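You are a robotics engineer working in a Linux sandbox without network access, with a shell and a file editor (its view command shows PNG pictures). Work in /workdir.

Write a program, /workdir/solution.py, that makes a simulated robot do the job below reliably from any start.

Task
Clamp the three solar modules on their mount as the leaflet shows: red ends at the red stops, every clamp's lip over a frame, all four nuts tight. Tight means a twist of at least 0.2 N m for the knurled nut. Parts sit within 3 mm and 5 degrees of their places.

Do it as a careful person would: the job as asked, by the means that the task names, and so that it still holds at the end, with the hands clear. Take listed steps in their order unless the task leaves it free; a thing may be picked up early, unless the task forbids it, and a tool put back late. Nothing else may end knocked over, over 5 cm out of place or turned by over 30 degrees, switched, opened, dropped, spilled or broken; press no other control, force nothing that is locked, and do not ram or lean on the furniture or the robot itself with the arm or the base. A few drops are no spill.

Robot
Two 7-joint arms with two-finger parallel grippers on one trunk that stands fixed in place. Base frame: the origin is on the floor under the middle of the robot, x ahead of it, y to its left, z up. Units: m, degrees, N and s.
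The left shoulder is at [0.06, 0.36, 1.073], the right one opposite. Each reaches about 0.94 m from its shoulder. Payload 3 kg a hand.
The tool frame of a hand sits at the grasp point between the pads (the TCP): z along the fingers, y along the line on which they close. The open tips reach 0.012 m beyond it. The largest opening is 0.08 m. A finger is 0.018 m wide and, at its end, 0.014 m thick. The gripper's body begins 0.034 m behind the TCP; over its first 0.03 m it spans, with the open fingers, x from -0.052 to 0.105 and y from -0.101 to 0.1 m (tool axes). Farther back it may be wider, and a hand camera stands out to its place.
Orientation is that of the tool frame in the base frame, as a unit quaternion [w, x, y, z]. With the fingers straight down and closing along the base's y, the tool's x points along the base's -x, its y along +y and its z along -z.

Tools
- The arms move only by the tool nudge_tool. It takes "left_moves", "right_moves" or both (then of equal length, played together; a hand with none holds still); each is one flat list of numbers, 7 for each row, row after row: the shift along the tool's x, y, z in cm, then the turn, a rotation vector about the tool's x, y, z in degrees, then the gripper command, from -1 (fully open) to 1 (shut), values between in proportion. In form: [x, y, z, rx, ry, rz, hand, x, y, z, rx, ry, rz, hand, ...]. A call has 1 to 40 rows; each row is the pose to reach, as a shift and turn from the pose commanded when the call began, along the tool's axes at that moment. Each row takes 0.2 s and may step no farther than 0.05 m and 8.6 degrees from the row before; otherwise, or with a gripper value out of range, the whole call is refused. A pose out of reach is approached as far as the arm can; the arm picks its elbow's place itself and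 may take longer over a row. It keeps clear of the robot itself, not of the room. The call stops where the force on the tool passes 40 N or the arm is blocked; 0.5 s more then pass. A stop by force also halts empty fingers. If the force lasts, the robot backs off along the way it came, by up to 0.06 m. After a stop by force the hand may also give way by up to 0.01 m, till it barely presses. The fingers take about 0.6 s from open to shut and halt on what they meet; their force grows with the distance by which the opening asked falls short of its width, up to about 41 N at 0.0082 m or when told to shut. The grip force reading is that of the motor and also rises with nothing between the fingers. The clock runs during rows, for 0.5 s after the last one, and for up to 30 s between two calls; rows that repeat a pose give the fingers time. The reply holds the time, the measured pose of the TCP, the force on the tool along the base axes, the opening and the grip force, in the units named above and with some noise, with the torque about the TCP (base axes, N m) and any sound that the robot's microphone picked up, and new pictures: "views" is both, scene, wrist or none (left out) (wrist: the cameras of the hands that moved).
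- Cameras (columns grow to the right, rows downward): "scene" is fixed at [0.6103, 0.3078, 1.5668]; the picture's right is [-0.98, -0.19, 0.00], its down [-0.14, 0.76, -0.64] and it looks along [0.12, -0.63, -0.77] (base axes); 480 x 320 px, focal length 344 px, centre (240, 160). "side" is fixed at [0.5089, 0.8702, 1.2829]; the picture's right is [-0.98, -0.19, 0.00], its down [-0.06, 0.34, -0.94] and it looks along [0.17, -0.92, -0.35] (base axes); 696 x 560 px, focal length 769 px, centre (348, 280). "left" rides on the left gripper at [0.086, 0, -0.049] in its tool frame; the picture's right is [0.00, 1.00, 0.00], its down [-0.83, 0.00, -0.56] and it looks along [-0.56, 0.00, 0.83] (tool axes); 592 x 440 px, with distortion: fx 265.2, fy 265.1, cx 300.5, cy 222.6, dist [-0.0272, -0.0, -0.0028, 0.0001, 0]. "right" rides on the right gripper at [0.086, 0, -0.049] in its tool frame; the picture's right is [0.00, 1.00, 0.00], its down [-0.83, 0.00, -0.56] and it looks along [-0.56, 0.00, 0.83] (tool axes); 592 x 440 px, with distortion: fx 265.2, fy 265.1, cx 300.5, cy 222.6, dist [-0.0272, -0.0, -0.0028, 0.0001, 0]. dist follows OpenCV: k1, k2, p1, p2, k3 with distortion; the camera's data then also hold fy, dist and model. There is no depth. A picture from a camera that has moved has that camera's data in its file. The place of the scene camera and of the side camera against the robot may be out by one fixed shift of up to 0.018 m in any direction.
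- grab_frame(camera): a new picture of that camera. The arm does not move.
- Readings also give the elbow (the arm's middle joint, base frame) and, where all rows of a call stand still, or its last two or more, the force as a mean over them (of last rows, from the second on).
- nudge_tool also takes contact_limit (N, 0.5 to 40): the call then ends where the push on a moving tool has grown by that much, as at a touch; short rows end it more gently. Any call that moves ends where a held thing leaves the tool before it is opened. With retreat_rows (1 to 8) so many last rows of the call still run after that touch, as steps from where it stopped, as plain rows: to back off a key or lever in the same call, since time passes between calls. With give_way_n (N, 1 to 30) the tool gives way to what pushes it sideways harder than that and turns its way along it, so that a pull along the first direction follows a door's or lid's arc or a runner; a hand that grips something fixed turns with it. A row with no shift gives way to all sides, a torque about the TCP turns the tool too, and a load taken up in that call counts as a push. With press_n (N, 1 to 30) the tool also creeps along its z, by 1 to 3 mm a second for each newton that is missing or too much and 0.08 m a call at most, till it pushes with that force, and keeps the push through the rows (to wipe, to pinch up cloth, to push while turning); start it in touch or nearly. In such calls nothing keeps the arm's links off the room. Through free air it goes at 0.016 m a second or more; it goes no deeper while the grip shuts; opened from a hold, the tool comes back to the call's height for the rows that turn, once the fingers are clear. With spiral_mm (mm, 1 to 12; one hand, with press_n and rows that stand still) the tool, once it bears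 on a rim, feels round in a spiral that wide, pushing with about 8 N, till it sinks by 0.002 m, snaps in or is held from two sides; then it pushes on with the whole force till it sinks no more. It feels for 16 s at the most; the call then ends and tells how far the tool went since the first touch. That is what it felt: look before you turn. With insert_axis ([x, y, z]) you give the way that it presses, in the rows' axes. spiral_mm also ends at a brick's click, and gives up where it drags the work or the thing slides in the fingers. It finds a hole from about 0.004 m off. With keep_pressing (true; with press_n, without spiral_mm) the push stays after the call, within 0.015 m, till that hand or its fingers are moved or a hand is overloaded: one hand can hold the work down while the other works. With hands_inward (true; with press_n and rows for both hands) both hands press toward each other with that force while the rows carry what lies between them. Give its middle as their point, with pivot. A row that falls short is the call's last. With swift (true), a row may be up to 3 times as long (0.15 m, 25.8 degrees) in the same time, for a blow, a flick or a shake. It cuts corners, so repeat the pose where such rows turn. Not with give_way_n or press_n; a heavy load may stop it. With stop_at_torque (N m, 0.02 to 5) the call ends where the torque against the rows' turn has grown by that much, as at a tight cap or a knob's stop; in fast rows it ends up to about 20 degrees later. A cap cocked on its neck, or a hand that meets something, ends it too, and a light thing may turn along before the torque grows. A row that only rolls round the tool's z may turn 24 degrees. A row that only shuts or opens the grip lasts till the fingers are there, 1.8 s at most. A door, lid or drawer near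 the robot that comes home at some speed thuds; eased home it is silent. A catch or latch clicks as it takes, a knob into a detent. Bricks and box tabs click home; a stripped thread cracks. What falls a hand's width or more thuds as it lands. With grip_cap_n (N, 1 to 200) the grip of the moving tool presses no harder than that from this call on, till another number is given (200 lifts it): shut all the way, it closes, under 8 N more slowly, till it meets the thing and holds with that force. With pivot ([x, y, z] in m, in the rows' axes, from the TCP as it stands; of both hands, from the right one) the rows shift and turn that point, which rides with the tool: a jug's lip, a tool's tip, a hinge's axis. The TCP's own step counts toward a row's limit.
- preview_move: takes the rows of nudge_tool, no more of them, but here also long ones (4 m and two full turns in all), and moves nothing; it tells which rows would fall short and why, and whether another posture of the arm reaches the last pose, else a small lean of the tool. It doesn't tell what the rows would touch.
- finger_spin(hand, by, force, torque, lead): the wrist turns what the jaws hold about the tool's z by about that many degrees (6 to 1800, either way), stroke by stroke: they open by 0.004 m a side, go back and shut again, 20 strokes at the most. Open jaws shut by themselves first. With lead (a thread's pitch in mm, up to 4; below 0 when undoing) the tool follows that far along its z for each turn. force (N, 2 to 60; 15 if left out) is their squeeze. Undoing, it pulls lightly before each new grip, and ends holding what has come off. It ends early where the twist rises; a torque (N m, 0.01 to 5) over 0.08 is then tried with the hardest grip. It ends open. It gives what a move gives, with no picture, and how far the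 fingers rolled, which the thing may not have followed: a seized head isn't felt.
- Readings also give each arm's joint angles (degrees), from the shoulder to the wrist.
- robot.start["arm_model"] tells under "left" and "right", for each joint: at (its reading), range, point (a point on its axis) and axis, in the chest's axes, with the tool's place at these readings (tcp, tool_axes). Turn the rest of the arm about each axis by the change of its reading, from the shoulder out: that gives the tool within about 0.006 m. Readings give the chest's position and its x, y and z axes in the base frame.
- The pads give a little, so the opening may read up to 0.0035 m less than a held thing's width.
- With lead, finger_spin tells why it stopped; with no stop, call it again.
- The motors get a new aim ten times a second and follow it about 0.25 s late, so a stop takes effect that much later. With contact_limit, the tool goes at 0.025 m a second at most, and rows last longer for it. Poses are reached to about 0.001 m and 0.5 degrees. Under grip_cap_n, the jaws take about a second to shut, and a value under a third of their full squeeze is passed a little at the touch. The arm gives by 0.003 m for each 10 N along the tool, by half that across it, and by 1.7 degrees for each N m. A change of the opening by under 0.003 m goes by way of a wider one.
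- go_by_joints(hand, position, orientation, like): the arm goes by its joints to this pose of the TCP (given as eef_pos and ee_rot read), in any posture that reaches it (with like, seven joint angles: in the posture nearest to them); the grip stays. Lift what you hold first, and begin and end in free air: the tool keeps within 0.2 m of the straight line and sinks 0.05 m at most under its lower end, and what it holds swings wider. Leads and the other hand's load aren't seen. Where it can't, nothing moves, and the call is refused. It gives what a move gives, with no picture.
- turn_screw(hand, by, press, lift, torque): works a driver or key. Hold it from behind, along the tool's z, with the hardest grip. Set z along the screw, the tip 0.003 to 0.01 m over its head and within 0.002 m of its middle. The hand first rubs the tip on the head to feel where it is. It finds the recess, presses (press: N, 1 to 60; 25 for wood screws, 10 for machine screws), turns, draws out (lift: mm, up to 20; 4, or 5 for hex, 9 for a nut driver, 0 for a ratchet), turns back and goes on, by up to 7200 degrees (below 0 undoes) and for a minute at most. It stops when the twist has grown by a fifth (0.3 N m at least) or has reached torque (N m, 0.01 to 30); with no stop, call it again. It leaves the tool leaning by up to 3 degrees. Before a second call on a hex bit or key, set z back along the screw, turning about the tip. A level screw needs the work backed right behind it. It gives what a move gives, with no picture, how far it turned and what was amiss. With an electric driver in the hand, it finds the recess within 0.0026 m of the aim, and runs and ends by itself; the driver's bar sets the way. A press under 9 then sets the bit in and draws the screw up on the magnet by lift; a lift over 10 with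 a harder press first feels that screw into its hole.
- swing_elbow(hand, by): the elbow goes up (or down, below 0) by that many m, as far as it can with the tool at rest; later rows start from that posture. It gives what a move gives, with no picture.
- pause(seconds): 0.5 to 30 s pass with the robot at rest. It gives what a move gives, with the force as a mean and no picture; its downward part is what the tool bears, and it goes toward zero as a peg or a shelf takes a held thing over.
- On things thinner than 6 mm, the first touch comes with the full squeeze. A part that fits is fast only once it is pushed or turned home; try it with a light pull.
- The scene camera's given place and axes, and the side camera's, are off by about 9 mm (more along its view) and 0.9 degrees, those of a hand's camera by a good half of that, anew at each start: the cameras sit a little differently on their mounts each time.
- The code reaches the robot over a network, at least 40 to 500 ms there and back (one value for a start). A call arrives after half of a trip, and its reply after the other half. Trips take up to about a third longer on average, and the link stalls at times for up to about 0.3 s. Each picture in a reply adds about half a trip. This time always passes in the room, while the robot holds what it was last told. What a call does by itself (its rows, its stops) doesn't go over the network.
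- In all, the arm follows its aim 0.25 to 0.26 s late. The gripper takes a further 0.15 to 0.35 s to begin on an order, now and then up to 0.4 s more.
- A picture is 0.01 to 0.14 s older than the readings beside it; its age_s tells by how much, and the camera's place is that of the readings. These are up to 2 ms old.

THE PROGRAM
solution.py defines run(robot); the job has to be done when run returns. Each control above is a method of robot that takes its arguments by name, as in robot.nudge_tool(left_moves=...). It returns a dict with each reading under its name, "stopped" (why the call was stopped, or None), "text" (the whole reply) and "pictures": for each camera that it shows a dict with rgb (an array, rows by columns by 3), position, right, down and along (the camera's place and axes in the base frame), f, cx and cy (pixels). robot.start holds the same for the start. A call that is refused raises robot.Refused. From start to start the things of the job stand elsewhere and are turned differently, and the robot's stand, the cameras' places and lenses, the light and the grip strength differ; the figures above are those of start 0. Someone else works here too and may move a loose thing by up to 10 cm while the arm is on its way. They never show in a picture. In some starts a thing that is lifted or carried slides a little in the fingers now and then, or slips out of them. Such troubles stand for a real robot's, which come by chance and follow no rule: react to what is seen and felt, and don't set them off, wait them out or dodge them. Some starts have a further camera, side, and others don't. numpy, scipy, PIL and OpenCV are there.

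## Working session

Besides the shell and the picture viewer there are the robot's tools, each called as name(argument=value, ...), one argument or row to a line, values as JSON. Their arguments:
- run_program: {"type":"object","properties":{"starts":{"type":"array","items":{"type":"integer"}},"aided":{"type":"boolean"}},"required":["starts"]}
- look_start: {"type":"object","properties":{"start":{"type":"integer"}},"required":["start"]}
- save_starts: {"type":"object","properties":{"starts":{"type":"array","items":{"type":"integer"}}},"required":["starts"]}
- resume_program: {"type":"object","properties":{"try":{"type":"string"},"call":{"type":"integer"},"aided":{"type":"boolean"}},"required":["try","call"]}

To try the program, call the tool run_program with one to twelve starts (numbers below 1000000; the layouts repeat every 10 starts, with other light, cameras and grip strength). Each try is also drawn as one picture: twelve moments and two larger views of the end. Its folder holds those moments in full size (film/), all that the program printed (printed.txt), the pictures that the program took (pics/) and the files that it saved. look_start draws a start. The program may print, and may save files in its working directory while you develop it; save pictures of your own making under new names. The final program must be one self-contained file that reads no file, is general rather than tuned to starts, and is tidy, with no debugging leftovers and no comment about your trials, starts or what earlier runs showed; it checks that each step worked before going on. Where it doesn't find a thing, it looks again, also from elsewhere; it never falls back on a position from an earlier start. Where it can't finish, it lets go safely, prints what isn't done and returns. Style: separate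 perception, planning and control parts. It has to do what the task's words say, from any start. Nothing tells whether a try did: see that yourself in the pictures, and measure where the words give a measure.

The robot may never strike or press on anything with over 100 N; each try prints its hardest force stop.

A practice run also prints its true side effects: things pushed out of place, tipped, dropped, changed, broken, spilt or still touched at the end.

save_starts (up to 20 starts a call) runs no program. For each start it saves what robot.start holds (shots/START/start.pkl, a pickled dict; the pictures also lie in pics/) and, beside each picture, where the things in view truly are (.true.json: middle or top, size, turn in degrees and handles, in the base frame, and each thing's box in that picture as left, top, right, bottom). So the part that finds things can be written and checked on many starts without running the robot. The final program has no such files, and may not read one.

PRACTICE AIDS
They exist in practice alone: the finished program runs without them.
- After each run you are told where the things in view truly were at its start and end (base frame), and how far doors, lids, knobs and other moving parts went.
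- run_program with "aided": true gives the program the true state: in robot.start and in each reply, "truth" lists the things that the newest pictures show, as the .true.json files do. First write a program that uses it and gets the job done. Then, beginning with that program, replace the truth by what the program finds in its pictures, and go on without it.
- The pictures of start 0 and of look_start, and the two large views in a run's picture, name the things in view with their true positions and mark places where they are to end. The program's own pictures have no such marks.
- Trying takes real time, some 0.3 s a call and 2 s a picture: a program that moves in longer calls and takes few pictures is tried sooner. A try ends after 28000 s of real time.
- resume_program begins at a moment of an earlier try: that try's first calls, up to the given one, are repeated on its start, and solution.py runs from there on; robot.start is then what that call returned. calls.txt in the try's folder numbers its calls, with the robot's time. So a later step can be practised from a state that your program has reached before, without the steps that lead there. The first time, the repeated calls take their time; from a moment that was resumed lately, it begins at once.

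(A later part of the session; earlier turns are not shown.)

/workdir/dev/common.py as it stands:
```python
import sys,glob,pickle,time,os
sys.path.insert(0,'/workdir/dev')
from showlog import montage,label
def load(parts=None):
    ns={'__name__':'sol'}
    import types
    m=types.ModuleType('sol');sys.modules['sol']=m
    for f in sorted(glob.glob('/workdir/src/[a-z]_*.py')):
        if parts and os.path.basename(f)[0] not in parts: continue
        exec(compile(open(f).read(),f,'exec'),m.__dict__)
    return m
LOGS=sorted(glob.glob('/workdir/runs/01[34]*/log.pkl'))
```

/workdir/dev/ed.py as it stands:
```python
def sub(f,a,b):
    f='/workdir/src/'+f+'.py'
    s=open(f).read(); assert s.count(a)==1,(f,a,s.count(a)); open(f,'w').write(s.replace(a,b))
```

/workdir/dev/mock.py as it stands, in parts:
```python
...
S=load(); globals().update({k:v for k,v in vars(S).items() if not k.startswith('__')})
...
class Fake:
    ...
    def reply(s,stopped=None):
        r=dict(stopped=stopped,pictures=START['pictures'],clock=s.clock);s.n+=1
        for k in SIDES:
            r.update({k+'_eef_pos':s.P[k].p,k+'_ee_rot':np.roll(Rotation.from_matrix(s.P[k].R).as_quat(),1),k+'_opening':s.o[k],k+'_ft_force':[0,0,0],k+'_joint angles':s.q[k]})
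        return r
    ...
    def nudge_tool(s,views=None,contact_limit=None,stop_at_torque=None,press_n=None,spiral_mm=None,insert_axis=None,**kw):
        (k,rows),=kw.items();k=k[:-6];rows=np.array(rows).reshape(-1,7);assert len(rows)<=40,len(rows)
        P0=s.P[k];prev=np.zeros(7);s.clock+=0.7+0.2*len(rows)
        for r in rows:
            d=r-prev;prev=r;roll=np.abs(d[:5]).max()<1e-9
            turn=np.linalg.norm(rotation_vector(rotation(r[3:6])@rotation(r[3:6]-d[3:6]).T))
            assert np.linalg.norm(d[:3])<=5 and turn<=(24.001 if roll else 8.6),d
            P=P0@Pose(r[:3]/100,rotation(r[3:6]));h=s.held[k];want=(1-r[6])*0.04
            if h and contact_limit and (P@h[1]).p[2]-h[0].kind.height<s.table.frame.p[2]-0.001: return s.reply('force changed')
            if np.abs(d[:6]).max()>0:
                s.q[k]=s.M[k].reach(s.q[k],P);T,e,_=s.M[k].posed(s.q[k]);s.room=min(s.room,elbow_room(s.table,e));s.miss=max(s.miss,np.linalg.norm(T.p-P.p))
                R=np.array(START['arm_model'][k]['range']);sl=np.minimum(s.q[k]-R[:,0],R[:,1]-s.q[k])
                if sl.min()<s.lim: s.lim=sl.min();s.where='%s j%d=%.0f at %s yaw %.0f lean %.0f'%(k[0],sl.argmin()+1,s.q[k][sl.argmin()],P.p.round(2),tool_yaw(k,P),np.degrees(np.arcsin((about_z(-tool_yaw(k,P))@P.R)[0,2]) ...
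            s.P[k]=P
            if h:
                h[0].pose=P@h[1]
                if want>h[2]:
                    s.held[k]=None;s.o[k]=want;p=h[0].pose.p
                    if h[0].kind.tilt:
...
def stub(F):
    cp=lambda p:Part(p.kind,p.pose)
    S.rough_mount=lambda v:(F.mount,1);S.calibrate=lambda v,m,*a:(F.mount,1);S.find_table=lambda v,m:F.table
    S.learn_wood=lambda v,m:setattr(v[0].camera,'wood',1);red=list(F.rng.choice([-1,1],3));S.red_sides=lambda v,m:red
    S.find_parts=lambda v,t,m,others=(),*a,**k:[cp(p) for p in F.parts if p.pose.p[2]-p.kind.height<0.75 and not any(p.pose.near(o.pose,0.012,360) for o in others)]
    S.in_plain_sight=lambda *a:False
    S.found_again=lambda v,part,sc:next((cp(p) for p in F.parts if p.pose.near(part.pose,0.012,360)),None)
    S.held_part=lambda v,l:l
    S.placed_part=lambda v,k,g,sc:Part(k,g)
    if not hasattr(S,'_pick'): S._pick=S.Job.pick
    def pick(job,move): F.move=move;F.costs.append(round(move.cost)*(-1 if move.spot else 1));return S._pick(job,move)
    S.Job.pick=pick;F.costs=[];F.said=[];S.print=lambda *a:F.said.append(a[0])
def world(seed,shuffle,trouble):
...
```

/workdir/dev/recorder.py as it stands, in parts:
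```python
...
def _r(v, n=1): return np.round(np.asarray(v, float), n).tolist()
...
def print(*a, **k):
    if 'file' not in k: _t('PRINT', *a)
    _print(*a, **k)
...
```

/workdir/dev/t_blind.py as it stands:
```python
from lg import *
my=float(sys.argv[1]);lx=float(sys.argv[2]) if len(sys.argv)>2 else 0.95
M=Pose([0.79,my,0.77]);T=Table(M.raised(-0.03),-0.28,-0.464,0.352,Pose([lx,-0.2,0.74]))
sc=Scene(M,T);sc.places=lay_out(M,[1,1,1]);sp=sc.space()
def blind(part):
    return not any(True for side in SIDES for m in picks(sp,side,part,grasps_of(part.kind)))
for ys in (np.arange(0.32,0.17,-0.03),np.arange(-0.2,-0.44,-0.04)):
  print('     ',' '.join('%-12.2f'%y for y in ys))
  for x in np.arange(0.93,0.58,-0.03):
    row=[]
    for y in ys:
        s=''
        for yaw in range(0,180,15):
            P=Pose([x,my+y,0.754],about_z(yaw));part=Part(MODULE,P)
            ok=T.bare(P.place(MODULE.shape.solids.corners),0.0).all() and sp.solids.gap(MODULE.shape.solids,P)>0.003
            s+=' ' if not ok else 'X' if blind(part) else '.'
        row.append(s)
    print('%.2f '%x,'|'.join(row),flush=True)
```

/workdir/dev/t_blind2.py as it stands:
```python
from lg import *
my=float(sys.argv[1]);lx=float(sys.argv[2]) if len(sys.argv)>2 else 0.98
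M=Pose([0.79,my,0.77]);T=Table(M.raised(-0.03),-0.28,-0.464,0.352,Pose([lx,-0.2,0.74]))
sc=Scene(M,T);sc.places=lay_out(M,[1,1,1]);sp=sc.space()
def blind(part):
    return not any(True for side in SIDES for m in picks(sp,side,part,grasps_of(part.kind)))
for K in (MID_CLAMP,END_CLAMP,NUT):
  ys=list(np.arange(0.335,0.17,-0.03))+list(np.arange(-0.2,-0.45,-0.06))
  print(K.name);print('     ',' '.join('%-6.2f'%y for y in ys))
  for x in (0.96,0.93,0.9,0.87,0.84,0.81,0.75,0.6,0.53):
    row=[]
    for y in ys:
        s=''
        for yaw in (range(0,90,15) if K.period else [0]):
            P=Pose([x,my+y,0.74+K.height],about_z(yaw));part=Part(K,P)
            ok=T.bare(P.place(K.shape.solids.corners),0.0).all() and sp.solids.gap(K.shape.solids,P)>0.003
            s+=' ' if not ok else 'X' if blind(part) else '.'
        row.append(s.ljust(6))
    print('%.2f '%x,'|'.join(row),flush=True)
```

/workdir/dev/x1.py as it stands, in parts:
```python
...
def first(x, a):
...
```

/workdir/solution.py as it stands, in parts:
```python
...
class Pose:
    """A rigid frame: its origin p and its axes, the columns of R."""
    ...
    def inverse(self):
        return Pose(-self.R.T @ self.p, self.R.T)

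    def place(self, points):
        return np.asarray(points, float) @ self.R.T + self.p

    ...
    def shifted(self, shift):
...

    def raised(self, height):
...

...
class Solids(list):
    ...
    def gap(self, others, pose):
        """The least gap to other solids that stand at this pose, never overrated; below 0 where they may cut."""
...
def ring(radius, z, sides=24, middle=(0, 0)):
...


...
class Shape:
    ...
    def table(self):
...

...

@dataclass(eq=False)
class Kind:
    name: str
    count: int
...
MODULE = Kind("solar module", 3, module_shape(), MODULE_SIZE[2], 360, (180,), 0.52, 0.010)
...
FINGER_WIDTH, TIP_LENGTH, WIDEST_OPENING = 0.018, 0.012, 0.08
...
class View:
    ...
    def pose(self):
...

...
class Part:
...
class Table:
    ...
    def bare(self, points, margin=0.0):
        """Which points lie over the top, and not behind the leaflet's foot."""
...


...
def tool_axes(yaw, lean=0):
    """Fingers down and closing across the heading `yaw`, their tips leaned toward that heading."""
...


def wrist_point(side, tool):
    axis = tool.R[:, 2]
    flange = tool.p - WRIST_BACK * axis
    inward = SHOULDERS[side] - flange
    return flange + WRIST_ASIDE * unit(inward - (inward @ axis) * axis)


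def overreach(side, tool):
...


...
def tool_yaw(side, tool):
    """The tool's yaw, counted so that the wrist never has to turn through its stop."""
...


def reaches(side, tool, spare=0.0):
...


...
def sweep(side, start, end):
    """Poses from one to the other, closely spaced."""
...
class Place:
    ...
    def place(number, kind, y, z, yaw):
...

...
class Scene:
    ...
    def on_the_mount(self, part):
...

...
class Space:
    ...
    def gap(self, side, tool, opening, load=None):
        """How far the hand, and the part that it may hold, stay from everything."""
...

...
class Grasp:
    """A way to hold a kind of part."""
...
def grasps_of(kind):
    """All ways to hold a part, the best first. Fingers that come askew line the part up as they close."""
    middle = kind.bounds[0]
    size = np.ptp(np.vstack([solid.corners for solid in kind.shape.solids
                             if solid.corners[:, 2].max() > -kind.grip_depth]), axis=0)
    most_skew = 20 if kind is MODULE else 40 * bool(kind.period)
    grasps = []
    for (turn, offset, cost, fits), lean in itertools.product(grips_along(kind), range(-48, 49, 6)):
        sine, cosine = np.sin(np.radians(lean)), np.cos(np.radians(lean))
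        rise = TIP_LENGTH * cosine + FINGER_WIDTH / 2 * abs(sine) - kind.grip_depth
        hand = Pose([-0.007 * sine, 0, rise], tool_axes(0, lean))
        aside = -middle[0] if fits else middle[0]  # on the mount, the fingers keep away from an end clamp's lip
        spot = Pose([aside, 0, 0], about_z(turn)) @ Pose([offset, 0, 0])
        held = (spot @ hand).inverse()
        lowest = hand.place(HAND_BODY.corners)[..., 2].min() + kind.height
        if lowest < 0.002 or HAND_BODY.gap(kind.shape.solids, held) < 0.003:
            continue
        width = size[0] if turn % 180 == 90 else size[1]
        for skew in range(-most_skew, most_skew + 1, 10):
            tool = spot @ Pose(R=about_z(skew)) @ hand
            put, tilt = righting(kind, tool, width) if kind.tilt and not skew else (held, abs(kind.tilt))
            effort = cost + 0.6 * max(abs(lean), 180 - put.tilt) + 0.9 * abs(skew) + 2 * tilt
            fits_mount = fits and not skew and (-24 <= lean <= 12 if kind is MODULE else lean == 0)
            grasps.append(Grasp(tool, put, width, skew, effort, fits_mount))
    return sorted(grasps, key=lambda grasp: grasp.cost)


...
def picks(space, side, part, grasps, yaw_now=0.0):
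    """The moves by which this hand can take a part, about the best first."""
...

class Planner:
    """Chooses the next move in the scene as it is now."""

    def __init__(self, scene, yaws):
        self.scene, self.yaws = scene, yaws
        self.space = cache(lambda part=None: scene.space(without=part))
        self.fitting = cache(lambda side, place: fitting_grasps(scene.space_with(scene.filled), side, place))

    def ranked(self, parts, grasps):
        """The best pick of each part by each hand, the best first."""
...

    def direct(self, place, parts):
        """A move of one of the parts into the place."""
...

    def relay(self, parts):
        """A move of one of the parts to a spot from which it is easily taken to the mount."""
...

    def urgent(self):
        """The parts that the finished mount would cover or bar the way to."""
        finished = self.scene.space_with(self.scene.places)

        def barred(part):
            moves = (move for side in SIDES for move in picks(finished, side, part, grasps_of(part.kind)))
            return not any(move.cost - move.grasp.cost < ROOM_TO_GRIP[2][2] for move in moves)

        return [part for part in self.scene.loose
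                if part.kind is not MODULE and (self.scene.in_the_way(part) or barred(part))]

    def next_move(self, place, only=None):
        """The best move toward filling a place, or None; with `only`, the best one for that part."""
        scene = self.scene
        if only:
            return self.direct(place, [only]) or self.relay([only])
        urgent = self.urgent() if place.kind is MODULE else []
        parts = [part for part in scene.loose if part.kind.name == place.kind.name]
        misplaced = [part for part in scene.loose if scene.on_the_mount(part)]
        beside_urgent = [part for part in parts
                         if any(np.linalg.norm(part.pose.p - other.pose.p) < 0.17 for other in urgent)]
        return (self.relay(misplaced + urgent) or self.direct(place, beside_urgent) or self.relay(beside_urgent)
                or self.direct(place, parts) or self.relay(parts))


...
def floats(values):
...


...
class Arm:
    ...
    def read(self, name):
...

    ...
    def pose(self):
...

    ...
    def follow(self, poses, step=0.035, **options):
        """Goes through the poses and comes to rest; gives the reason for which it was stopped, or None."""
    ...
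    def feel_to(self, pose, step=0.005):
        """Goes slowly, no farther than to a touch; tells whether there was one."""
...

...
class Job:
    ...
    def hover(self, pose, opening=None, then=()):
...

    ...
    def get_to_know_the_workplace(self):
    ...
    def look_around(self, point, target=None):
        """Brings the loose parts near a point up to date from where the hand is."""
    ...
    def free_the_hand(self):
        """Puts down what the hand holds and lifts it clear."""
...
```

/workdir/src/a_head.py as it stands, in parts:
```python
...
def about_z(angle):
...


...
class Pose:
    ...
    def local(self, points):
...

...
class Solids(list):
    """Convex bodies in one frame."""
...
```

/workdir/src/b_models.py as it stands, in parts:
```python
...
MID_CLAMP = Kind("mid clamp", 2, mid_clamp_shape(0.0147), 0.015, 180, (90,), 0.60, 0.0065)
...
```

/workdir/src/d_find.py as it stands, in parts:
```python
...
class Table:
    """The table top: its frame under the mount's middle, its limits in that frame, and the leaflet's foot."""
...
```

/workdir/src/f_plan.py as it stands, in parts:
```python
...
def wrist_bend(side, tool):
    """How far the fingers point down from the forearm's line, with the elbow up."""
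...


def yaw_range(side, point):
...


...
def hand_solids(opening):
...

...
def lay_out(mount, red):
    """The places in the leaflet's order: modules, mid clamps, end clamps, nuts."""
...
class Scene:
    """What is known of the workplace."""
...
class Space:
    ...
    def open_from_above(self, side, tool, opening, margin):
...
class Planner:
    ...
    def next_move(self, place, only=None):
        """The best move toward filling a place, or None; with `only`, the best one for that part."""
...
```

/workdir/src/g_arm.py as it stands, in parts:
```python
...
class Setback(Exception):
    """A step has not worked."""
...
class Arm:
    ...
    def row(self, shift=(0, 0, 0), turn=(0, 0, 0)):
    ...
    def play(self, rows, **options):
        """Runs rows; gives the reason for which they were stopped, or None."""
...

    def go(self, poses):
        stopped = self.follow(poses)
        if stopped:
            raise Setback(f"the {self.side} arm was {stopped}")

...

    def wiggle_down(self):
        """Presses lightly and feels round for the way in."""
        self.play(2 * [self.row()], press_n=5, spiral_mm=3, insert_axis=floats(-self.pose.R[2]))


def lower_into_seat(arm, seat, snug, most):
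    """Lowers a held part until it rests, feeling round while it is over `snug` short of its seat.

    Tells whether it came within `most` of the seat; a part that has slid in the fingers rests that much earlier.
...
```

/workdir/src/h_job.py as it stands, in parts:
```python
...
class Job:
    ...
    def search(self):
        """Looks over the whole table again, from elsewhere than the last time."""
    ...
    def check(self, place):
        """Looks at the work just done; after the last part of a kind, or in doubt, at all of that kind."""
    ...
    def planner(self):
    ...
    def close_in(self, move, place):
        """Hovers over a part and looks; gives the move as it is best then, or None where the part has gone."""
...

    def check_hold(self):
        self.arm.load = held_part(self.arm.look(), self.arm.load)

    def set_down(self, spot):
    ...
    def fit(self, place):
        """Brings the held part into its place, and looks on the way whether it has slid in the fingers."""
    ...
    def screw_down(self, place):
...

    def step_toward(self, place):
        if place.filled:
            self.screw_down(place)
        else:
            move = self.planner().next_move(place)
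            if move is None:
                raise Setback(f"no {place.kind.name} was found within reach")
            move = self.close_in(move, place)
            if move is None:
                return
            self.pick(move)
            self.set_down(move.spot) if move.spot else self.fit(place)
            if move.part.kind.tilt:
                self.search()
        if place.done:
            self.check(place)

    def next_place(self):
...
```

```bash
cd /workdir && rm -rf src_v3 && cp -r src src_v3 && cd dev && python - <<'E'
from ed import sub
sub('f_plan','''@dataclass
class Move:
    """One pick and where it leads: to its place on the mount, or to a spot on the table."""''','''@cache
def touches():
    """All ways to rest the fingertips on a module so as to slide it, the best first: grasps without a width."""
    ways = []
    for offset, turn, lean in itertools.product((0, -0.03, 0.03), range(0, 360, 30), range(-42, 43, 14)):
        tool = Pose([offset, 0, tip_drop(lean)], tool_axes(turn, lean))
        ways.append(Grasp(tool, tool.inverse(), 0.0, 0, 0.6 * abs(lean) + 10 * bool(offset), False))
    return sorted(ways, key=lambda way: way.cost)


@dataclass
class Move:
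    """One pick or slide and where it leads: to its place on the mount, or to a spot on the table."""''')
sub('f_plan','''        sine, cosine = np.sin(np.radians(lean)), np.cos(np.radians(lean))
        rise = TIP_LENGTH * cosine + FINGER_WIDTH / 2 * abs(sine) - kind.grip_depth
        hand = Pose([-0.007 * sine, 0, rise], tool_axes(0, lean))
''','''        hand = Pose([-0.007 * np.sin(np.radians(lean)), 0, tip_drop(lean) - kind.grip_depth], tool_axes(0, lean))
''')
sub('f_plan','''def wrist_point(side, tool):''','''def tip_drop(lean):
    """How far below the TCP the fingers end."""
    return TIP_LENGTH * np.cos(np.radians(lean)) + FINGER_WIDTH / 2 * np.sin(np.radians(abs(lean)))


def wrist_point(side, tool):''')
sub('f_plan','''class Planner:
''','''def slides(scene, space, part):
    """The poses that a module can be slid to in a straight line, the nearest first."""
    solids = part.kind.shape.solids
    margin = min(0.004, space.solids.gap(solids, part.pose) - 0.0005)
    ways = ring(1, 0, 16)
    for length in np.arange(0.01, 0.125, 0.01):
        spots = [part.pose.shifted(length * way) for way in ways]
        free = [space.solids.gap(solids, spot) > margin and scene.table.bare(spot.place(solids.corners)).all()
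                for spot in spots]
        ways = ways[free]
        if length > 0.025:
            yield from itertools.compress(spots, free)


class Planner:
''')
sub('f_plan','''    def urgent(self):
''','''    def slide(self, parts):
        """A move that slides one of the modules, which can't be gripped where they lie, to where it can."""
        modules = [part for part in parts if part.kind is MODULE and not self.scene.on_the_mount(part)]
        for most_cost, move in itertools.product((20, 45), self.ranked(modules, lambda side, part: touches())):
            space = self.space(move.part)
            grasps = [grasp for grasp in grasps_of(MODULE) if grasp.cost < most_cost]
            for spot in slides(self.scene, space, move.part):
                way = sweep(move.side, move.tool, spot @ move.grasp.tool)
                if (all(reaches(move.side, tool) and space.gap(move.side, tool, move.opening) > 0.003 for tool in way)
                        and any(pick.cost < most_cost
                                for side in SIDES for pick in picks(space, side, Part(MODULE, spot), grasps))):
                    move.spot = spot
                    return move
        return None

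    def urgent(self):
''')
sub('f_plan','''            return self.direct(place, [only]) or self.relay([only])
''','''            return self.direct(place, [only]) or self.relay([only]) or self.slide([only])
''')
sub('f_plan','''                or self.direct(place, parts) or self.relay(parts))''','''                or self.direct(place, parts) or self.relay(parts) or self.slide(parts))''')
E
cat > x_slide.py <<'E'

# test bed: slide modules with the fingertips
def _truth(arm, p):
    ts = [t for t in arm.link.reading.get("truth", []) if t["name"] == "solar module"]
    t = min(ts, key=lambda t: np.linalg.norm(np.array(t["centre"][:2]) - p[:2]))
    return np.array(t["centre"][:2]), t["yaw"]
def _do3(self):
    self.get_to_know_the_workplace()
    rng = np.random.default_rng(int(1e6 * self.scene.mount.p[0]))
    scene = self.scene; arm = self.arm; n = 0
    modes = itertools.cycle(["pos", "press5", "press9", "pressz"])
    for _ in range(rng.integers(4)): next(modes)
    for rnd in range(3):
      for part in [p for p in scene.loose if p.kind is MODULE]:
        try:
            if part not in scene.loose or n >= 6: continue
            space = scene.space(without=part)
            lean = rng.choice([0, 14, 28, 42])
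            ws = [w for w in touches() if abs(180 - w.tool.tilt - lean) < 1]; ws = [ws[i] for i in rng.permutation(len(ws))]
            found = None
            for move in picks(space, "right", part, ws, arm.yaw):
                if move.cost - move.grasp.cost > 5 or abs(tool_yaw("right", move.tool)) > 95 or overreach("right", move.tool) > -0.01: continue
                sp = [s for s in slides(scene, space, part) if 0.045 < np.linalg.norm(s.p - part.pose.p) < 0.055 and s.p[0] < part.pose.p[0] + 0.02]
                sp = [s for s in sp if all(reaches("right", t) and space.gap("right", t, move.opening) > 0.005 for t in sweep("right", move.tool, s @ move.grasp.tool))]
                if sp: found = move; move.spot = sp[rng.integers(len(sp))]; break
            if not found: continue
            self.hover(move.tool, move.opening)
            self.look_around(part.pose.p, part)
            if part not in scene.loose: continue
            p0, y0 = _truth(arm, part.pose.p); n += 1
            touched = arm.feel_to(move.tool.raised(-0.005)); dz = arm.pose.p[2] - move.tool.p[2]; F0 = arm.read("ft_force")
            shift = (move.spot.p - part.pose.p) * [1, 1, 0]; mode = next(modes); t0 = arm.pose
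            opts = {"pos": {}, "press5": dict(press_n=5, insert_axis=floats(-arm.pose.R[2])), "press9": dict(press_n=9, insert_axis=floats(-arm.pose.R[2])), "pressz": dict(press_n=6)}[mode]
            stop = arm.follow([arm.aim.shifted(shift)], 0.005, **opts); F1 = arm.read("ft_force"); went = arm.pose.p - t0.p
            part.pose = move.spot
            self.rise(); self.look_around(part.pose.p, part)
            p1, y1 = _truth(arm, move.spot.p)
            print(mode, "lean", lean, "off", _r(move.grasp.tool.p[0] * 1e3, 0), "toolway", _r(t0.R.T @ shift * 1e3, 0), touched, "dz %.1f" % (dz * 1e3), "F", F0, F1, "asked", _r(shift[:2] * 1e3, 0), "hand", _r(went * 1e3, 0), "module", _r((p1 - p0) * 1e3, 0), "turn", round(y1 - y0), stop and stop[:50], flush=True)
        except Setback as e:
            print("slide:", str(e)[:200]); self.free_the_hand()
Job.do = _do3
Job.what_is_not_done = lambda self: []
E
cd .. && cat src/[a-z]_*.py dev/x_slide.py dev/recorder.py > solution.py && python -m py_compile solution.py
```

```text
(no output)
```

run_program(
  starts=[100,103,104,107],
  aided=true,
)

```text
start 100: the program ran to its end; ended at 202 s after 60 calls; force stops 0; side effects: none; picture: runs/027_start100/film.png
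truly, at the start (base frame, m): solar module middle [0.726, 0.013, 0.747], turned 99.0 degrees; solar module middle [0.845, -0.468, 0.747], turned -91.0 degrees; solar module middle [0.724, -0.609, 0.747], turned -108.0 degrees; end clamp middle [0.557, -0.025, 0.749], turned 45.0 degrees; mid clamp middle [0.577, -0.217, 0.747], turned -155.0 degrees; mid clamp middle [0.667, -0.156, 0.747], turned -158.0 degrees; end clamp middle [0.636, -0.306, 0.749], turned 123.0 degrees; knurled nut middle [0.641, -0.22, 0.748], turned 105.0 degrees; knurled nut middle [0.664, -0.444, 0.748], turned 22.0 degrees; knurled nut middle [0.754, -0.301, 0.748], turned 36.0 degrees; knurled nut middle [0.556, -0.475, 0.748], turned -130.0 degrees
truly, at the end (base frame, m): solar module middle [0.656, 0.037, 0.747], turned 101.0 degrees; solar module middle [0.839, -0.467, 0.747], turned -92.0 degrees; solar module middle [0.66, -0.543, 0.747], turned -108.0 degrees; end clamp middle [0.557, -0.025, 0.749], turned 45.0 degrees; mid clamp middle [0.577, -0.217, 0.747], turned -155.0 degrees; mid clamp middle [0.667, -0.156, 0.747], turned -158.0 degrees; end clamp middle [0.636, -0.306, 0.749], turned 123.0 degrees; knurled nut middle [0.641, -0.22, 0.748], turned 105.0 degrees; knurled nut middle [0.664, -0.444, 0.748], turned 22.0 degrees; knurled nut middle [0.754, -0.301, 0.748], turned 36.0 degrees; knurled nut middle [0.556, -0.475, 0.748], turned -130.0 degrees
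pressz lean 42 off -30.0 toolway [30.0, -29.0, 27.0] True dz 0.7 F [0.0, 0.1, 0.6] [-0.7, -1.7, 2.7] asked [-35.0, 35.0] hand [-35.0, 36.0, -0.0] module [-21.0, 24.0] turn 2 None
pos lean 0 off -30.0 toolway [41.0, 30.0, -0.0] True dz 0.7 F [0.6, -0.6, 0.6] [1.0, 0.2, -1.0] asked [-46.0, -20.0] hand [-46.0, -20.0, 0.0] module [-2.0, -1.0] turn 0 None
press5 lean 0 off -30.0 toolway [42.0, -27.0, -0.0] True dz 0.7 F [-0.1, 0.1, -0.6] [0.9, -0.3, 3.6] asked [-36.0, 35.0] hand [-35.0, 35.0, 0.0] module [-35.0, 34.0] turn 0 None
press9 lean 0 off 30.0 toolway [38.0, 33.0, 0.0] True dz 1.1 F [-0.6, -0.9, 0.3] [1.9, -0.8, 9.1] asked [-50.0, 0.0] hand [-48.0, 1.0, -0.0] module [-49.0, 0.0] turn 0 None
pressz lean 0 off 0.0 toolway [42.0, -27.0, 0.0] True dz 0.8 F [0.1, -0.7, 0.1] [1.1, -1.3, 5.0] asked [-36.0, 35.0] hand [-35.0, 34.0, -0.0] module [-29.0, 32.0] turn 0 None
pos lean 28 off -30.0 toolway [17.0, -47.0, 9.0] True dz 0.7 F [-1.1, -0.4, 0.8] [0.2, 0.0, -0.3] asked [-46.0, 20.0] hand [-46.0, 21.0, 0.0] module [-4.0, 2.0] turn -1 None
Done: all parts sit, all nuts are tight.
strokes

start 103: the program ran to its end; ended at 171 s after 57 calls; force stops 0; side effects: none; picture: runs/027_start103/film.png
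truly, at the start (base frame, m): solar module middle [0.804, 0.063, 0.747], turned 128.0 degrees; solar module middle [0.828, -0.416, 0.747], turned -65.0 degrees; solar module middle [0.742, -0.538, 0.747], turned -88.0 degrees; end clamp middle [0.623, -0.009, 0.749], turned -154.0 degrees; mid clamp middle [0.599, -0.098, 0.747], turned 115.0 degrees; mid clamp middle [0.685, -0.082, 0.747], turned -73.0 degrees; end clamp middle [0.625, -0.195, 0.749], turned 71.0 degrees; knurled nut middle [0.758, -0.214, 0.748], turned 103.0 degrees; knurled nut middle [0.613, -0.317, 0.748], turned -120.0 degrees; knurled nut middle [0.643, -0.373, 0.748], turned 123.0 degrees; knurled nut middle [0.584, -0.369, 0.748], turned -171.0 degrees
truly, at the end (base frame, m): solar module middle [0.76, 0.082, 0.747], turned 127.0 degrees; solar module middle [0.745, -0.418, 0.747], turned -66.0 degrees; solar module middle [0.761, -0.581, 0.747], turned -88.0 degrees; end clamp middle [0.623, -0.009, 0.749], turned -154.0 degrees; mid clamp middle [0.599, -0.098, 0.747], turned 115.0 degrees; mid clamp middle [0.685, -0.082, 0.747], turned -73.0 degrees; end clamp middle [0.625, -0.195, 0.749], turned 71.0 degrees; knurled nut middle [0.758, -0.214, 0.748], turned 103.0 degrees; knurled nut middle [0.613, -0.317, 0.748], turned -120.0 degrees; knurled nut middle [0.643, -0.373, 0.748], turned 123.0 degrees; knurled nut middle [0.584, -0.369, 0.748], turned -171.0 degrees
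press5 lean 14 off -30.0 toolway [46.0, 16.0, -12.0] True dz 0.4 F [-0.2, 0.0, 0.2] [1.4, -1.8, 5.1] asked [-46.0, 19.0] hand [-45.0, 18.0, -0.0] module [-40.0, 16.0] turn 0 None
press9 lean 42 off 0.0 toolway [24.0, -38.0, 21.0] True dz -0.1 F [0.0, -0.6, 0.3] [-1.0, 2.3, 7.9] asked [19.0, -46.0] hand [20.0, -45.0, -0.0] module [18.0, -44.0] turn 0 None
pressz lean 14 off 30.0 toolway [24.0, 44.0, -6.0] True dz -0.0 F [0.0, -0.2, -0.4] [0.3, -1.0, 7.7] asked [-46.0, 19.0] hand [-43.0, 20.0, 0.0] module [-44.0, 19.0] turn -1 None
pos lean 14 off 30.0 toolway [44.0, 21.0, -11.0] True dz -0.0 F [0.1, 0.0, 0.0] [0.4, 0.9, -0.6] asked [19.0, 46.0] hand [19.0, 46.0, 0.0] module [1.0, 1.0] turn 0 None
press5 lean 0 off -30.0 toolway [26.0, -42.0, 0.0] True dz 0.0 F [0.1, -0.8, 0.3] [-0.1, 0.9, 5.5] asked [-46.0, -19.0] hand [-45.0, -19.0, 0.0] module [-43.0, -18.0] turn -1 None
Done: all parts sit, all nuts are tight.
strokes

start 104: the program ran to its end; ended at 199 s after 62 calls; force stops 0; side effects: none; picture: runs/027_start104/film.png
truly, at the start (base frame, m): solar module middle [0.837, 0.028, 0.747], turned -160.0 degrees; solar module middle [0.693, -0.477, 0.747], turned 83.0 degrees; solar module middle [0.779, -0.598, 0.747], turned -64.0 degrees; end clamp middle [0.674, -0.015, 0.749], turned -153.0 degrees; mid clamp middle [0.617, 0.048, 0.747], turned 159.0 degrees; mid clamp middle [0.652, -0.152, 0.747], turned 94.0 degrees; end clamp middle [0.676, -0.204, 0.749], turned 87.0 degrees; knurled nut middle [0.644, -0.369, 0.748], turned 162.0 degrees; knurled nut middle [0.605, -0.201, 0.748], turned 166.0 degrees; knurled nut middle [0.572, -0.285, 0.748], turned 161.0 degrees; knurled nut middle [0.577, -0.39, 0.748], turned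 49.0 degrees
truly, at the end (base frame, m): solar module middle [0.837, 0.028, 0.747], turned -160.0 degrees; solar module middle [0.606, -0.461, 0.747], turned 82.0 degrees; solar module middle [0.695, -0.58, 0.747], turned -64.0 degrees; end clamp middle [0.674, -0.015, 0.749], turned -153.0 degrees; mid clamp middle [0.617, 0.048, 0.747], turned 159.0 degrees; mid clamp middle [0.652, -0.152, 0.747], turned 94.0 degrees; end clamp middle [0.676, -0.204, 0.749], turned 87.0 degrees; knurled nut middle [0.644, -0.369, 0.748], turned 162.0 degrees; knurled nut middle [0.605, -0.201, 0.748], turned 166.0 degrees; knurled nut middle [0.572, -0.285, 0.748], turned 161.0 degrees; knurled nut middle [0.671, -0.41, 0.748], turned 48.0 degrees
press9 lean 0 off 0.0 toolway [35.0, 36.0, 0.0] True dz 0.6 F [-0.5, 0.2, 1.0] [3.5, -1.2, 8.1] asked [-46.0, 19.0] hand [-44.0, 18.0, -0.0] module [-45.0, 17.0] turn 0 None
pressz lean 0 off 30.0 toolway [50.0, 3.0, 0.0] True dz 0.6 F [0.2, 0.3, 1.0] [0.6, -3.0, 5.7] asked [-19.0, 47.0] hand [-18.0, 45.0, -0.0] module [-17.0, 44.0] turn 1 None
pos lean 0 off -30.0 toolway [48.0, -13.0, 0.0] True dz 0.5 F [-0.1, -0.6, -0.2] [0.7, 0.5, 0.0] asked [-19.0, -46.0] hand [-19.0, -46.0, 0.0] module [-2.0, -4.0] turn -1 None
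press5 lean 0 off -30.0 toolway [47.0, 17.0, 0.0] True dz 0.2 F [-0.1, 0.3, 0.9] [1.9, 0.5, 5.2] asked [-46.0, 19.0] hand [-45.0, 19.0, 0.0] module [-28.0, 10.0] turn -1 None
press9 lean 28 off 0.0 toolway [36.0, 38.0, 19.0] True dz 0.5 F [-0.2, 0.4, -0.1] [3.0, 1.5, 7.9] asked [-40.0, -38.0] hand [-37.0, -35.0, -0.0] module [-39.0, -36.0] turn 0 None
pressz lean 42 off 30.0 toolway [14.0, -46.0, 13.0] True dz 0.3 F [-0.5, 0.3, -0.7] [2.4, 0.3, 6.4] asked [-50.0, -0.0] hand [-50.0, 1.0, -0.0] module [-40.0, 3.0] turn 0 None
Done: all parts sit, all nuts are tight.
strokes

start 107: the program ran to its end; ended at 178 s after 63 calls; force stops 0; side effects: none; picture: runs/027_start107/film.png
truly, at the start (base frame, m): solar module middle [0.751, 0.014, 0.747], turned -133.0 degrees; solar module middle [0.703, -0.443, 0.747], turned -88.0 degrees; solar module middle [0.688, -0.588, 0.747], turned -140.0 degrees; end clamp middle [0.631, -0.041, 0.749], turned -40.0 degrees; mid clamp middle [0.545, -0.073, 0.747], turned 5.0 degrees; mid clamp middle [0.654, -0.157, 0.747], turned -83.0 degrees; end clamp middle [0.644, -0.226, 0.749], turned 41.0 degrees; knurled nut middle [0.573, -0.253, 0.748], turned 58.0 degrees; knurled nut middle [0.614, -0.35, 0.748], turned -73.0 degrees; knurled nut middle [0.632, -0.283, 0.748], turned 93.0 degrees; knurled nut middle [0.593, -0.427, 0.748], turned -171.0 degrees
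truly, at the end (base frame, m): solar module middle [0.709, 0.001, 0.747], turned -132.0 degrees; solar module middle [0.674, -0.471, 0.747], turned -88.0 degrees; solar module middle [0.599, -0.588, 0.747], turned -139.0 degrees; end clamp middle [0.631, -0.041, 0.749], turned -40.0 degrees; mid clamp middle [0.545, -0.073, 0.747], turned 5.0 degrees; mid clamp middle [0.654, -0.157, 0.747], turned -83.0 degrees; end clamp middle [0.644, -0.226, 0.749], turned 41.0 degrees; knurled nut middle [0.573, -0.253, 0.748], turned 58.0 degrees; knurled nut middle [0.614, -0.35, 0.748], turned -73.0 degrees; knurled nut middle [0.632, -0.283, 0.748], turned 93.0 degrees; knurled nut middle [0.593, -0.427, 0.748], turned -171.0 degrees
pos lean 28 off 0.0 toolway [39.0, -24.0, 21.0] True dz 0.1 F [0.4, 0.3, 0.7] [-0.1, 0.1, -0.1] asked [-36.0, 35.0] hand [-36.0, 36.0, 0.0] module [-2.0, 4.0] turn 0 None
press5 lean 28 off 0.0 toolway [32.0, -34.0, 17.0] True dz 0.2 F [-0.2, -0.7, -0.5] [1.9, 0.2, 4.1] asked [-35.0, -36.0] hand [-35.0, -36.0, 0.0] module [-26.0, -26.0] turn 0 None
press9 lean 28 off -30.0 toolway [30.0, 37.0, 16.0] True dz 0.3 F [-0.8, -0.7, 0.1] [3.8, 1.6, 7.7] asked [-46.0, -19.0] hand [-44.0, -19.0, -0.0] module [-43.0, -19.0] turn 1 None
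pressz lean 14 off 0.0 toolway [39.0, -29.0, -10.0] True dz 0.0 F [-0.7, 0.4, 0.4] [0.0, -0.1, 8.1] asked [-46.0, -19.0] hand [-43.0, -19.0, 0.0] module [-40.0, -17.0] turn 1 None
pos lean 14 off 30.0 toolway [47.0, 8.0, -12.0] True dz 0.6 F [-0.3, -0.3, -0.6] [0.4, 0.9, 2.0] asked [-46.0, -19.0] hand [-45.0, -17.0, -0.0] module [-3.0, -2.0] turn 0 None
press5 lean 0 off -30.0 toolway [27.0, -42.0, -0.0] True dz -0.1 F [-0.2, -0.5, 0.4] [1.7, -1.4, 4.4] asked [-46.0, 19.0] hand [-45.0, 19.0, 0.0] module [-46.0, 19.0] turn 0 None
Done: all parts sit, all nuts are tight.
strokes
```

```bash
cd /workdir/dev && python - <<'E'
from ed import sub
sub('g_arm','''    def wiggle_down(self):
        """Presses lightly and feels round for the way in."""
        self.play(2 * [self.row()], press_n=5, spiral_mm=3, insert_axis=floats(-self.pose.R[2]))
''','''    def wiggle_down(self):
        """Presses lightly and feels round for the way in."""
        self.play(2 * [self.row()], press_n=5, spiral_mm=3, insert_axis=floats(-self.pose.R[2]))

    def wipe(self, shift):
        """Moves level while it presses down just enough to take a thing along."""
        self.go([self.aim.shifted(shift)], step=0.005, press_n=9, insert_axis=floats(-self.pose.R[2]))
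''')
sub('g_arm','''    def go(self, poses):
        stopped = self.follow(poses)
''','''    def go(self, poses, **options):
        stopped = self.follow(poses, **options)
''')
sub('h_job','''    def check_hold(self):
''','''    def slide(self, move):
        """Draws a part over the table, with the fingertips on its top."""
        arm, part = self.arm, move.part
        if not arm.feel_to(move.tool.raised(-0.005)) or arm.pose.p[2] - move.tool.p[2] > 0.004:
            raise Setback(f"the fingertips did not come to rest on the {part.kind.name}")
        arm.wipe(move.spot.p - part.pose.p)
        part.pose = move.spot
        self.rise()

    def check_hold(self):
''')
sub('h_job','''    def step_toward(self, place):
        if place.filled:
            self.screw_down(place)
        else:
            move = self.planner().next_move(place)
            if move is None:
                raise Setback(f"no {place.kind.name} was found within reach")
            move = self.close_in(move, place)
            if move is None:
                return
            self.pick(move)
            self.set_down(move.spot) if move.spot else self.fit(place)
            if move.part.kind.tilt:
                self.search()
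        if place.done:
            self.check(place)
''','''    def make(self, move, place):
        if not move.grasp.width:
            self.slide(move)
            return
        self.pick(move)
        if move.spot:
            self.set_down(move.spot)
        else:
            self.fit(place)
        if move.part.kind.tilt:
            self.search()

    def step_toward(self, place):
        if place.filled:
            self.screw_down(place)
        else:
            move = self.planner().next_move(place)
            if move is None:
                raise Setback(f"no {place.kind.name} was found within reach")
            if move := self.close_in(move, place):
                self.make(move, place)
        if place.done:
            self.check(place)
''')
s=open('mock.py').read()
s=s.replace("""            if np.abs(d[:6]).max()>0:
""","""            if contact_limit and not h and s.o[k]<0.03:
                for p in s.parts:
                    if p.kind is MODULE and (np.abs(p.pose.local(P.p)[:2])<[0.07,0.0275]).all() and P.p[2]-tip_drop(180-P.tilt)<p.pose.p[2]-0.0001: s.under=p;s.P[k]=P.raised(p.pose.p[2]-P.p[2]+tip_drop(180-P.tilt));return s.reply('force changed')
            if press_n==9: s.under.pose=s.under.pose.shifted(P.p-s.P[k].p)
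            if np.abs(d[:6]).max()>0:
""")
s=s.replace("""    S.Job.pick=pick;""","""    if not hasattr(S,'_slide'): S._slide=S.Job.slide
    def slide(job,move): F.tips.append('slide %s %s %d'%(move.side[0],((move.spot.p-move.part.pose.p)[:2]*1000).round().tolist(),move.cost));return S._slide(job,move)
    S.Job.slide=slide
    S.Job.pick=pick;""")
open('mock.py','w').write(s)
s=open('t_blind.py').read()
s=s.replace("s+=' ' if not ok else 'X' if blind(part) else '.'","s+=' ' if not ok else '.' if not blind(part) else 's' if Planner(sc,dict(left=0,right=0)).slide([part]) else 'X'")
open('t_blind.py','w').write(s)
E
(time python t_blind.py -0.23 > b1.txt) 2>&1 | grep real & python t_blind.py -0.18 > b2.txt; wait; cat b1.txt b2.txt
```

```text
real	2m55.266s
      0.32         0.29         0.26         0.23         0.20        
0.93  X           |X.X         |            |            |            
0.90  X           |X..         |   .XXX     |     XX     |            
0.87  X           |...       XX|. ..ssssss .|.  .  s  .  |s           
0.84  .           |...       s.|.....sss....|....  s  ...|s          .
0.81  .           |...       ..|............|....  .  ...|.           
0.78  .           |...       ..|............|....  .  ...|.           
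0.75  .           |...       ..|............|....  .  ...|..          
0.72  .           |...       ..|............|....  .  ...|..          
0.69  .           |...       ..|............|..... .. ...|.....       
0.66  .           |...       ..|............|............|.......     
0.63  .           |...       ..|............|............|............
0.60  .           |...       ..|............|............|............
      -0.20        -0.24        -0.28        -0.32        -0.36        -0.40       
0.93              |.       ....|...sssss....|...ssXXs....|.ssXXXXX....|XXX       ..
0.90              |.     s.....|....sss.....|....sss.....|..sssss.....|sXX       ..
0.87  ..          |............|.....s......|.....s......|..ssss......|sss       ..
0.84  ..          |............|............|............|............|sss       ..
0.81  .           |............|............|............|............|sss       ..
0.78  .           |............|............|............|............|sss       ..
0.75  .          .|............|............|............|............|ss.       ..
0.72  .          .|............|............|............|............|ss.       ..
0.69  .       ....|............|............|............|............|ss.       ..
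0.66  .     ......|............|............|............|............|s..       .s
0.63  ............|............|............|............|............|s..       .s
0.60  ............|............|............|............|............|s..       .s
      0.32         0.29         0.26         0.23         0.20        
0.93  X           |X..       XX|..XXX      .|            |            
0.90  X           |s..       XX|...ssXX    .| .ssXXX     |            
0.87  X           |...       ss|....sssss...|...s  s  ...|s           
0.84  .           |...       ..|.....s......|....  .  ...|s          .
0.81  .           |...       ..|............|....  .  ...|.           
0.78  .           |...       ..|............|....  .  ...|.           
0.75  .           |...       ..|............|....  .  ...|..          
0.72  .           |...       ..|............|....  .  ...|..          
0.69  .           |...       ..|............|..... .. ...|.....       
0.66  .           |...       ..|............|............|.......     
0.63  .           |...       ..|............|............|............
0.60  .           |...       ..|............|............|............
      -0.20        -0.24        -0.28        -0.32        -0.36        -0.40       
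0.93              |            |.       ....|...sssXs....|.sssXXss....|XXX       ..
0.90              |      s..   |.     s.....|....sss.....|..sssss.....|ssX       ..
0.87  .           |.  ........ |............|............|.....s......|sss       ..
0.84  ..          |............|............|............|............|sss       ..
0.81  .           |............|............|............|............|sss       ..
0.78  .           |............|............|............|............|sss       ..
0.75  .          .|............|............|............|............|ss.       ..
0.72  .          .|............|............|............|............|ss.       ..
0.69  .       ....|............|............|............|............|s..       ..
0.66  .     ......|............|............|............|............|s..       ..
0.63  ............|............|............|............|............|s..       ..
0.60  ............|............|............|............|............|s..       .s
```

```bash
cd /workdir/dev && python - <<'E'
from ed import sub
sub('f_plan','''itertools.product((0, -0.03, 0.03), range(0, 360, 30), range(-42, 43, 14)):
        tool = Pose([offset, 0, tip_drop(lean)], tool_axes(turn, lean))
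        ways.append(Grasp(tool, tool.inverse(), 0.0, 0, 0.6 * abs(lean) + 10 * bool(offset), False))''','''itertools.product((0, -0.03, 0.03, -0.05, 0.05), range(0, 360, 20), range(-56, 57, 14)):
        tool = Pose([offset, 0, tip_drop(lean)], tool_axes(turn, lean))
        ways.append(Grasp(tool, tool.inverse(), 0.0, 0, 0.6 * abs(lean) + 300 * abs(offset), False))''')
sub('f_plan','range(-48, 49, 6)','range(-60, 61, 6)')
E
(time python t_blind.py -0.23 > b1.txt) 2>&1 | grep real & python t_blind2.py -0.23 > b2.txt; wait; head -5 b1.txt; sed -n 14,18p b1.txt; grep -v "0.[567]" b2.txt
```

```text
real	3m16.537s
      0.32         0.29         0.26         0.23         0.20        
0.93  X           |X.X         |            |            |            
0.90  X           |X..         |   .XXX     |     XX     |            
0.87  s           |...       ss|. ..ssssss .|.  .  s  .  |s           
0.84  .           |...       s.|.....sss....|....  s  ...|s          .
      -0.20        -0.24        -0.28        -0.32        -0.36        -0.40       
0.93              |.       ....|...sssss....|...ssXss....|.sssXXss....|ssX       ..
0.90              |.     s.....|....sss.....|....sss.....|..sssss.....|sss       ..
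0.87  ..          |............|.....s......|.....s......|..ssss......|sss       ..
0.84  ..          |............|............|............|............|sss       ..
mid clamp
      0.34   0.31   0.28   0.25   0.22   0.19   -0.20  -0.26  -0.32  -0.38  -0.44 
0.96  X     |XXXXXX|XXXXXX|X     |X     |X     |X     |XXXXXX|XXXXXX|XXXXXX|XXXXXX
0.93  X     |XXXXXX|XXXXXX|XXXXXX|XXXXXX|XXXXXX|......|......|......|XXXXXX|XXXXXX
0.90  X     |XXXXXX|XXXXXX|XXXXXX|XXXXXX|XXXXXX|......|......|......|......|XXXXXX
0.87  X     |XXXXXX|......|......|......|X....X|......|......|......|......|XXXXXX
0.84  .     |......|......|......|......|XX...X|......|......|......|......|X...X.
0.81  .     |......|......|......|......|......|......|......|......|......|......
end clamp
      0.34   0.31   0.28   0.25   0.22   0.19   -0.20  -0.26  -0.32  -0.38  -0.44 
0.96  X     |XXXXXX|XXXXXX|XX    |XX    |XX    |XX    |XXXXXX|XXXXXX|XXXXXX|XXXXXX
0.93  X     |XXXXXX|XXXXXX|XXXXXX|XXXXXX|XXXXXX|......|......|......|XXXXXX|XXXXXX
0.90  X     |XXXXXX|XXXXXX|XXXXXX|XXXXXX|XXXXXX|......|......|......|......|XXXXXX
0.87  X     |XXXXXX|......|......|......|......|......|......|......|......|XXXXXX
0.84  X     |......|......|......|......|XX....|......|......|......|......|X...X.
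0.81  .     |......|......|......|......|......|......|......|......|......|......
knurled nut
      0.34   0.31   0.28   0.25   0.22   0.19   -0.20  -0.26  -0.32  -0.38  -0.44 
0.96  X     |X     |X     |X     |X     |X     |X     |X     |X     |X     |X     
0.93  X     |X     |X     |X     |X     |X     |.     |.     |.     |X     |X     
0.90  X     |X     |X     |X     |X     |X     |.     |.     |.     |.     |X     
0.87  X     |X     |.     |.     |.     |X     |.     |.     |.     |.     |X     
0.84  .     |.     |.     |.     |.     |.     |.     |.     |.     |.     |.     
0.81  .     |.     |.     |.     |.     |.     |.     |.     |.     |.     |.     
```

```bash
cd /workdir/dev && python - <<'E'
from ed import sub
sub('f_plan','range(-60, 61, 6)','range(-48, 49, 6)')
E
diff -r ../src ../src_v3 | grep -c '^[<>]'
cat > t_why2.py <<'E'
from lg import *
W=pickle.load(open('worlds.pkl','rb'))
for w in [w for f,w in W.items() if f[-10:-8].startswith('t')]:
    for k,p,R in w[7]:
        if p[0]>0.8 and 'solar' not in k: print(k,p.round(3),round(Pose(p,R).yaw),'mount',w[0].round(3),'leaflet',w[5].round(3),round(Pose(w[5],w[6]).yaw))
M=Pose([0.79,-0.23,0.77]);T=Table(M.raised(-0.03),-0.28,-0.464,0.352,Pose([0.98,-0.2,0.74]))
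sc=Scene(M,T);sc.places=lay_out(M,[1,1,1]);sp=sc.space()
for p,y in (([0.87,-0.04],0),([0.84,-0.04],0),([0.90,0.02],30)):
  part=Part(MID_CLAMP,Pose([*p,0.755],about_z(y)));print(p,y)
  for side in SIDES:
    rows=[]
    for g in grasps_of(part.kind):
        tool=part.pose@g.tool
        op=min(g.width_askew+0.008,0.08)
        low,high=yaw_range(side,tool.p)
        if not low<=tool_yaw(side,tool)<=high: continue
        gap=sp.gap(side,tool,op)
        if -overreach(side,tool)<-0.03: continue
        gaps=[Solids([s]).gap(hand_solids(round(op,3)),tool) for s in sp.solids]
        rows.append((min(-overreach(side,tool),gap),side,round(tool_yaw(side,tool)),round(180-tool.tilt),g.skew,bool(reaches(side,tool)),'over %.3f bend %.0f gap %.3f by %d'%(overreach(side,tool),wrist_bend(side,tool),gap,np.argmin(gaps)),sp.open_from_above(side,tool,op,-0.001)))
    rows.sort(key=lambda r:-r[0])
    for r in rows[:4]: print('  ',r[1:])
E
python t_why2.py
```

```text
92
end clamp [0.863 0.06  0.757] 45 mount [ 0.79  -0.23   0.769] leaflet [ 0.95  -0.23   0.739] -9
mid clamp [ 0.868 -0.032  0.755] 167 mount [ 0.79 -0.23  0.77] leaflet [ 0.95  -0.334  0.74 ] 3
[0.87, -0.04] 0
   ('right', 210, 36, 30, True, 'over -0.010 bend 29 gap 0.002 by 6', True)
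   ('right', 210, 30, 30, True, 'over -0.001 bend 41 gap 0.002 by 6', True)
   ('right', 0, 30, 0, True, 'over -0.006 bend 41 gap 0.000 by 6', True)
   ('right', 180, 30, 0, True, 'over -0.006 bend 41 gap 0.000 by 6', True)
   ('left', -210, 48, -30, False, 'over 0.005 bend 23 gap -0.002 by 4', False)
   ('left', -200, 48, -20, False, 'over 0.005 bend 24 gap -0.007 by 24', False)
   ('left', -210, 42, -30, False, 'over 0.007 bend 31 gap -0.002 by 26', False)
   ('left', -200, 42, -20, False, 'over 0.007 bend 31 gap -0.007 by 24', False)
[0.84, -0.04] 0
   ('right', 0, 18, 0, True, 'over -0.005 bend 55 gap 0.002 by 26', True)
   ('right', 180, 18, 0, True, 'over -0.005 bend 55 gap 0.002 by 26', True)
   ('right', 0, 24, 0, True, 'over -0.013 bend 45 gap 0.001 by 24', True)
   ('right', 180, 24, 0, True, 'over -0.013 bend 45 gap 0.001 by 24', True)
   ('left', -210, 48, -30, True, 'over -0.016 bend 10 gap -0.002 by 4', False)
   ('left', -210, 48, -30, True, 'over -0.012 bend 12 gap -0.002 by 4', False)
   ('left', -210, 48, -30, True, 'over -0.020 bend 9 gap -0.002 by 4', False)
   ('left', -210, 42, -30, True, 'over -0.014 bend 19 gap -0.002 by 26', False)
[0.9, 0.02] 30
   ('right', 200, 48, -10, False, 'over 0.022 bend 24 gap 0.000 by 6', True)
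   ('right', 210, 48, 0, False, 'over 0.022 bend 24 gap -0.000 by 6', True)
   ('right', 190, 48, -20, False, 'over 0.023 bend 27 gap -0.002 by 6', False)
   ('right', 200, 42, -10, False, 'over 0.024 bend 31 gap 0.010 by 6', True)
   ('left', -200, 48, 40, False, 'over 0.008 bend 23 gap -0.003 by 2', False)
   ('left', -210, 48, 30, False, 'over 0.008 bend 24 gap -0.003 by 2', False)
   ('left', -190, 48, -40, False, 'over 0.009 bend 26 gap 0.008 by 6', True)
   ('left', -200, 42, 40, False, 'over 0.010 bend 31 gap -0.001 by 2', True)
```

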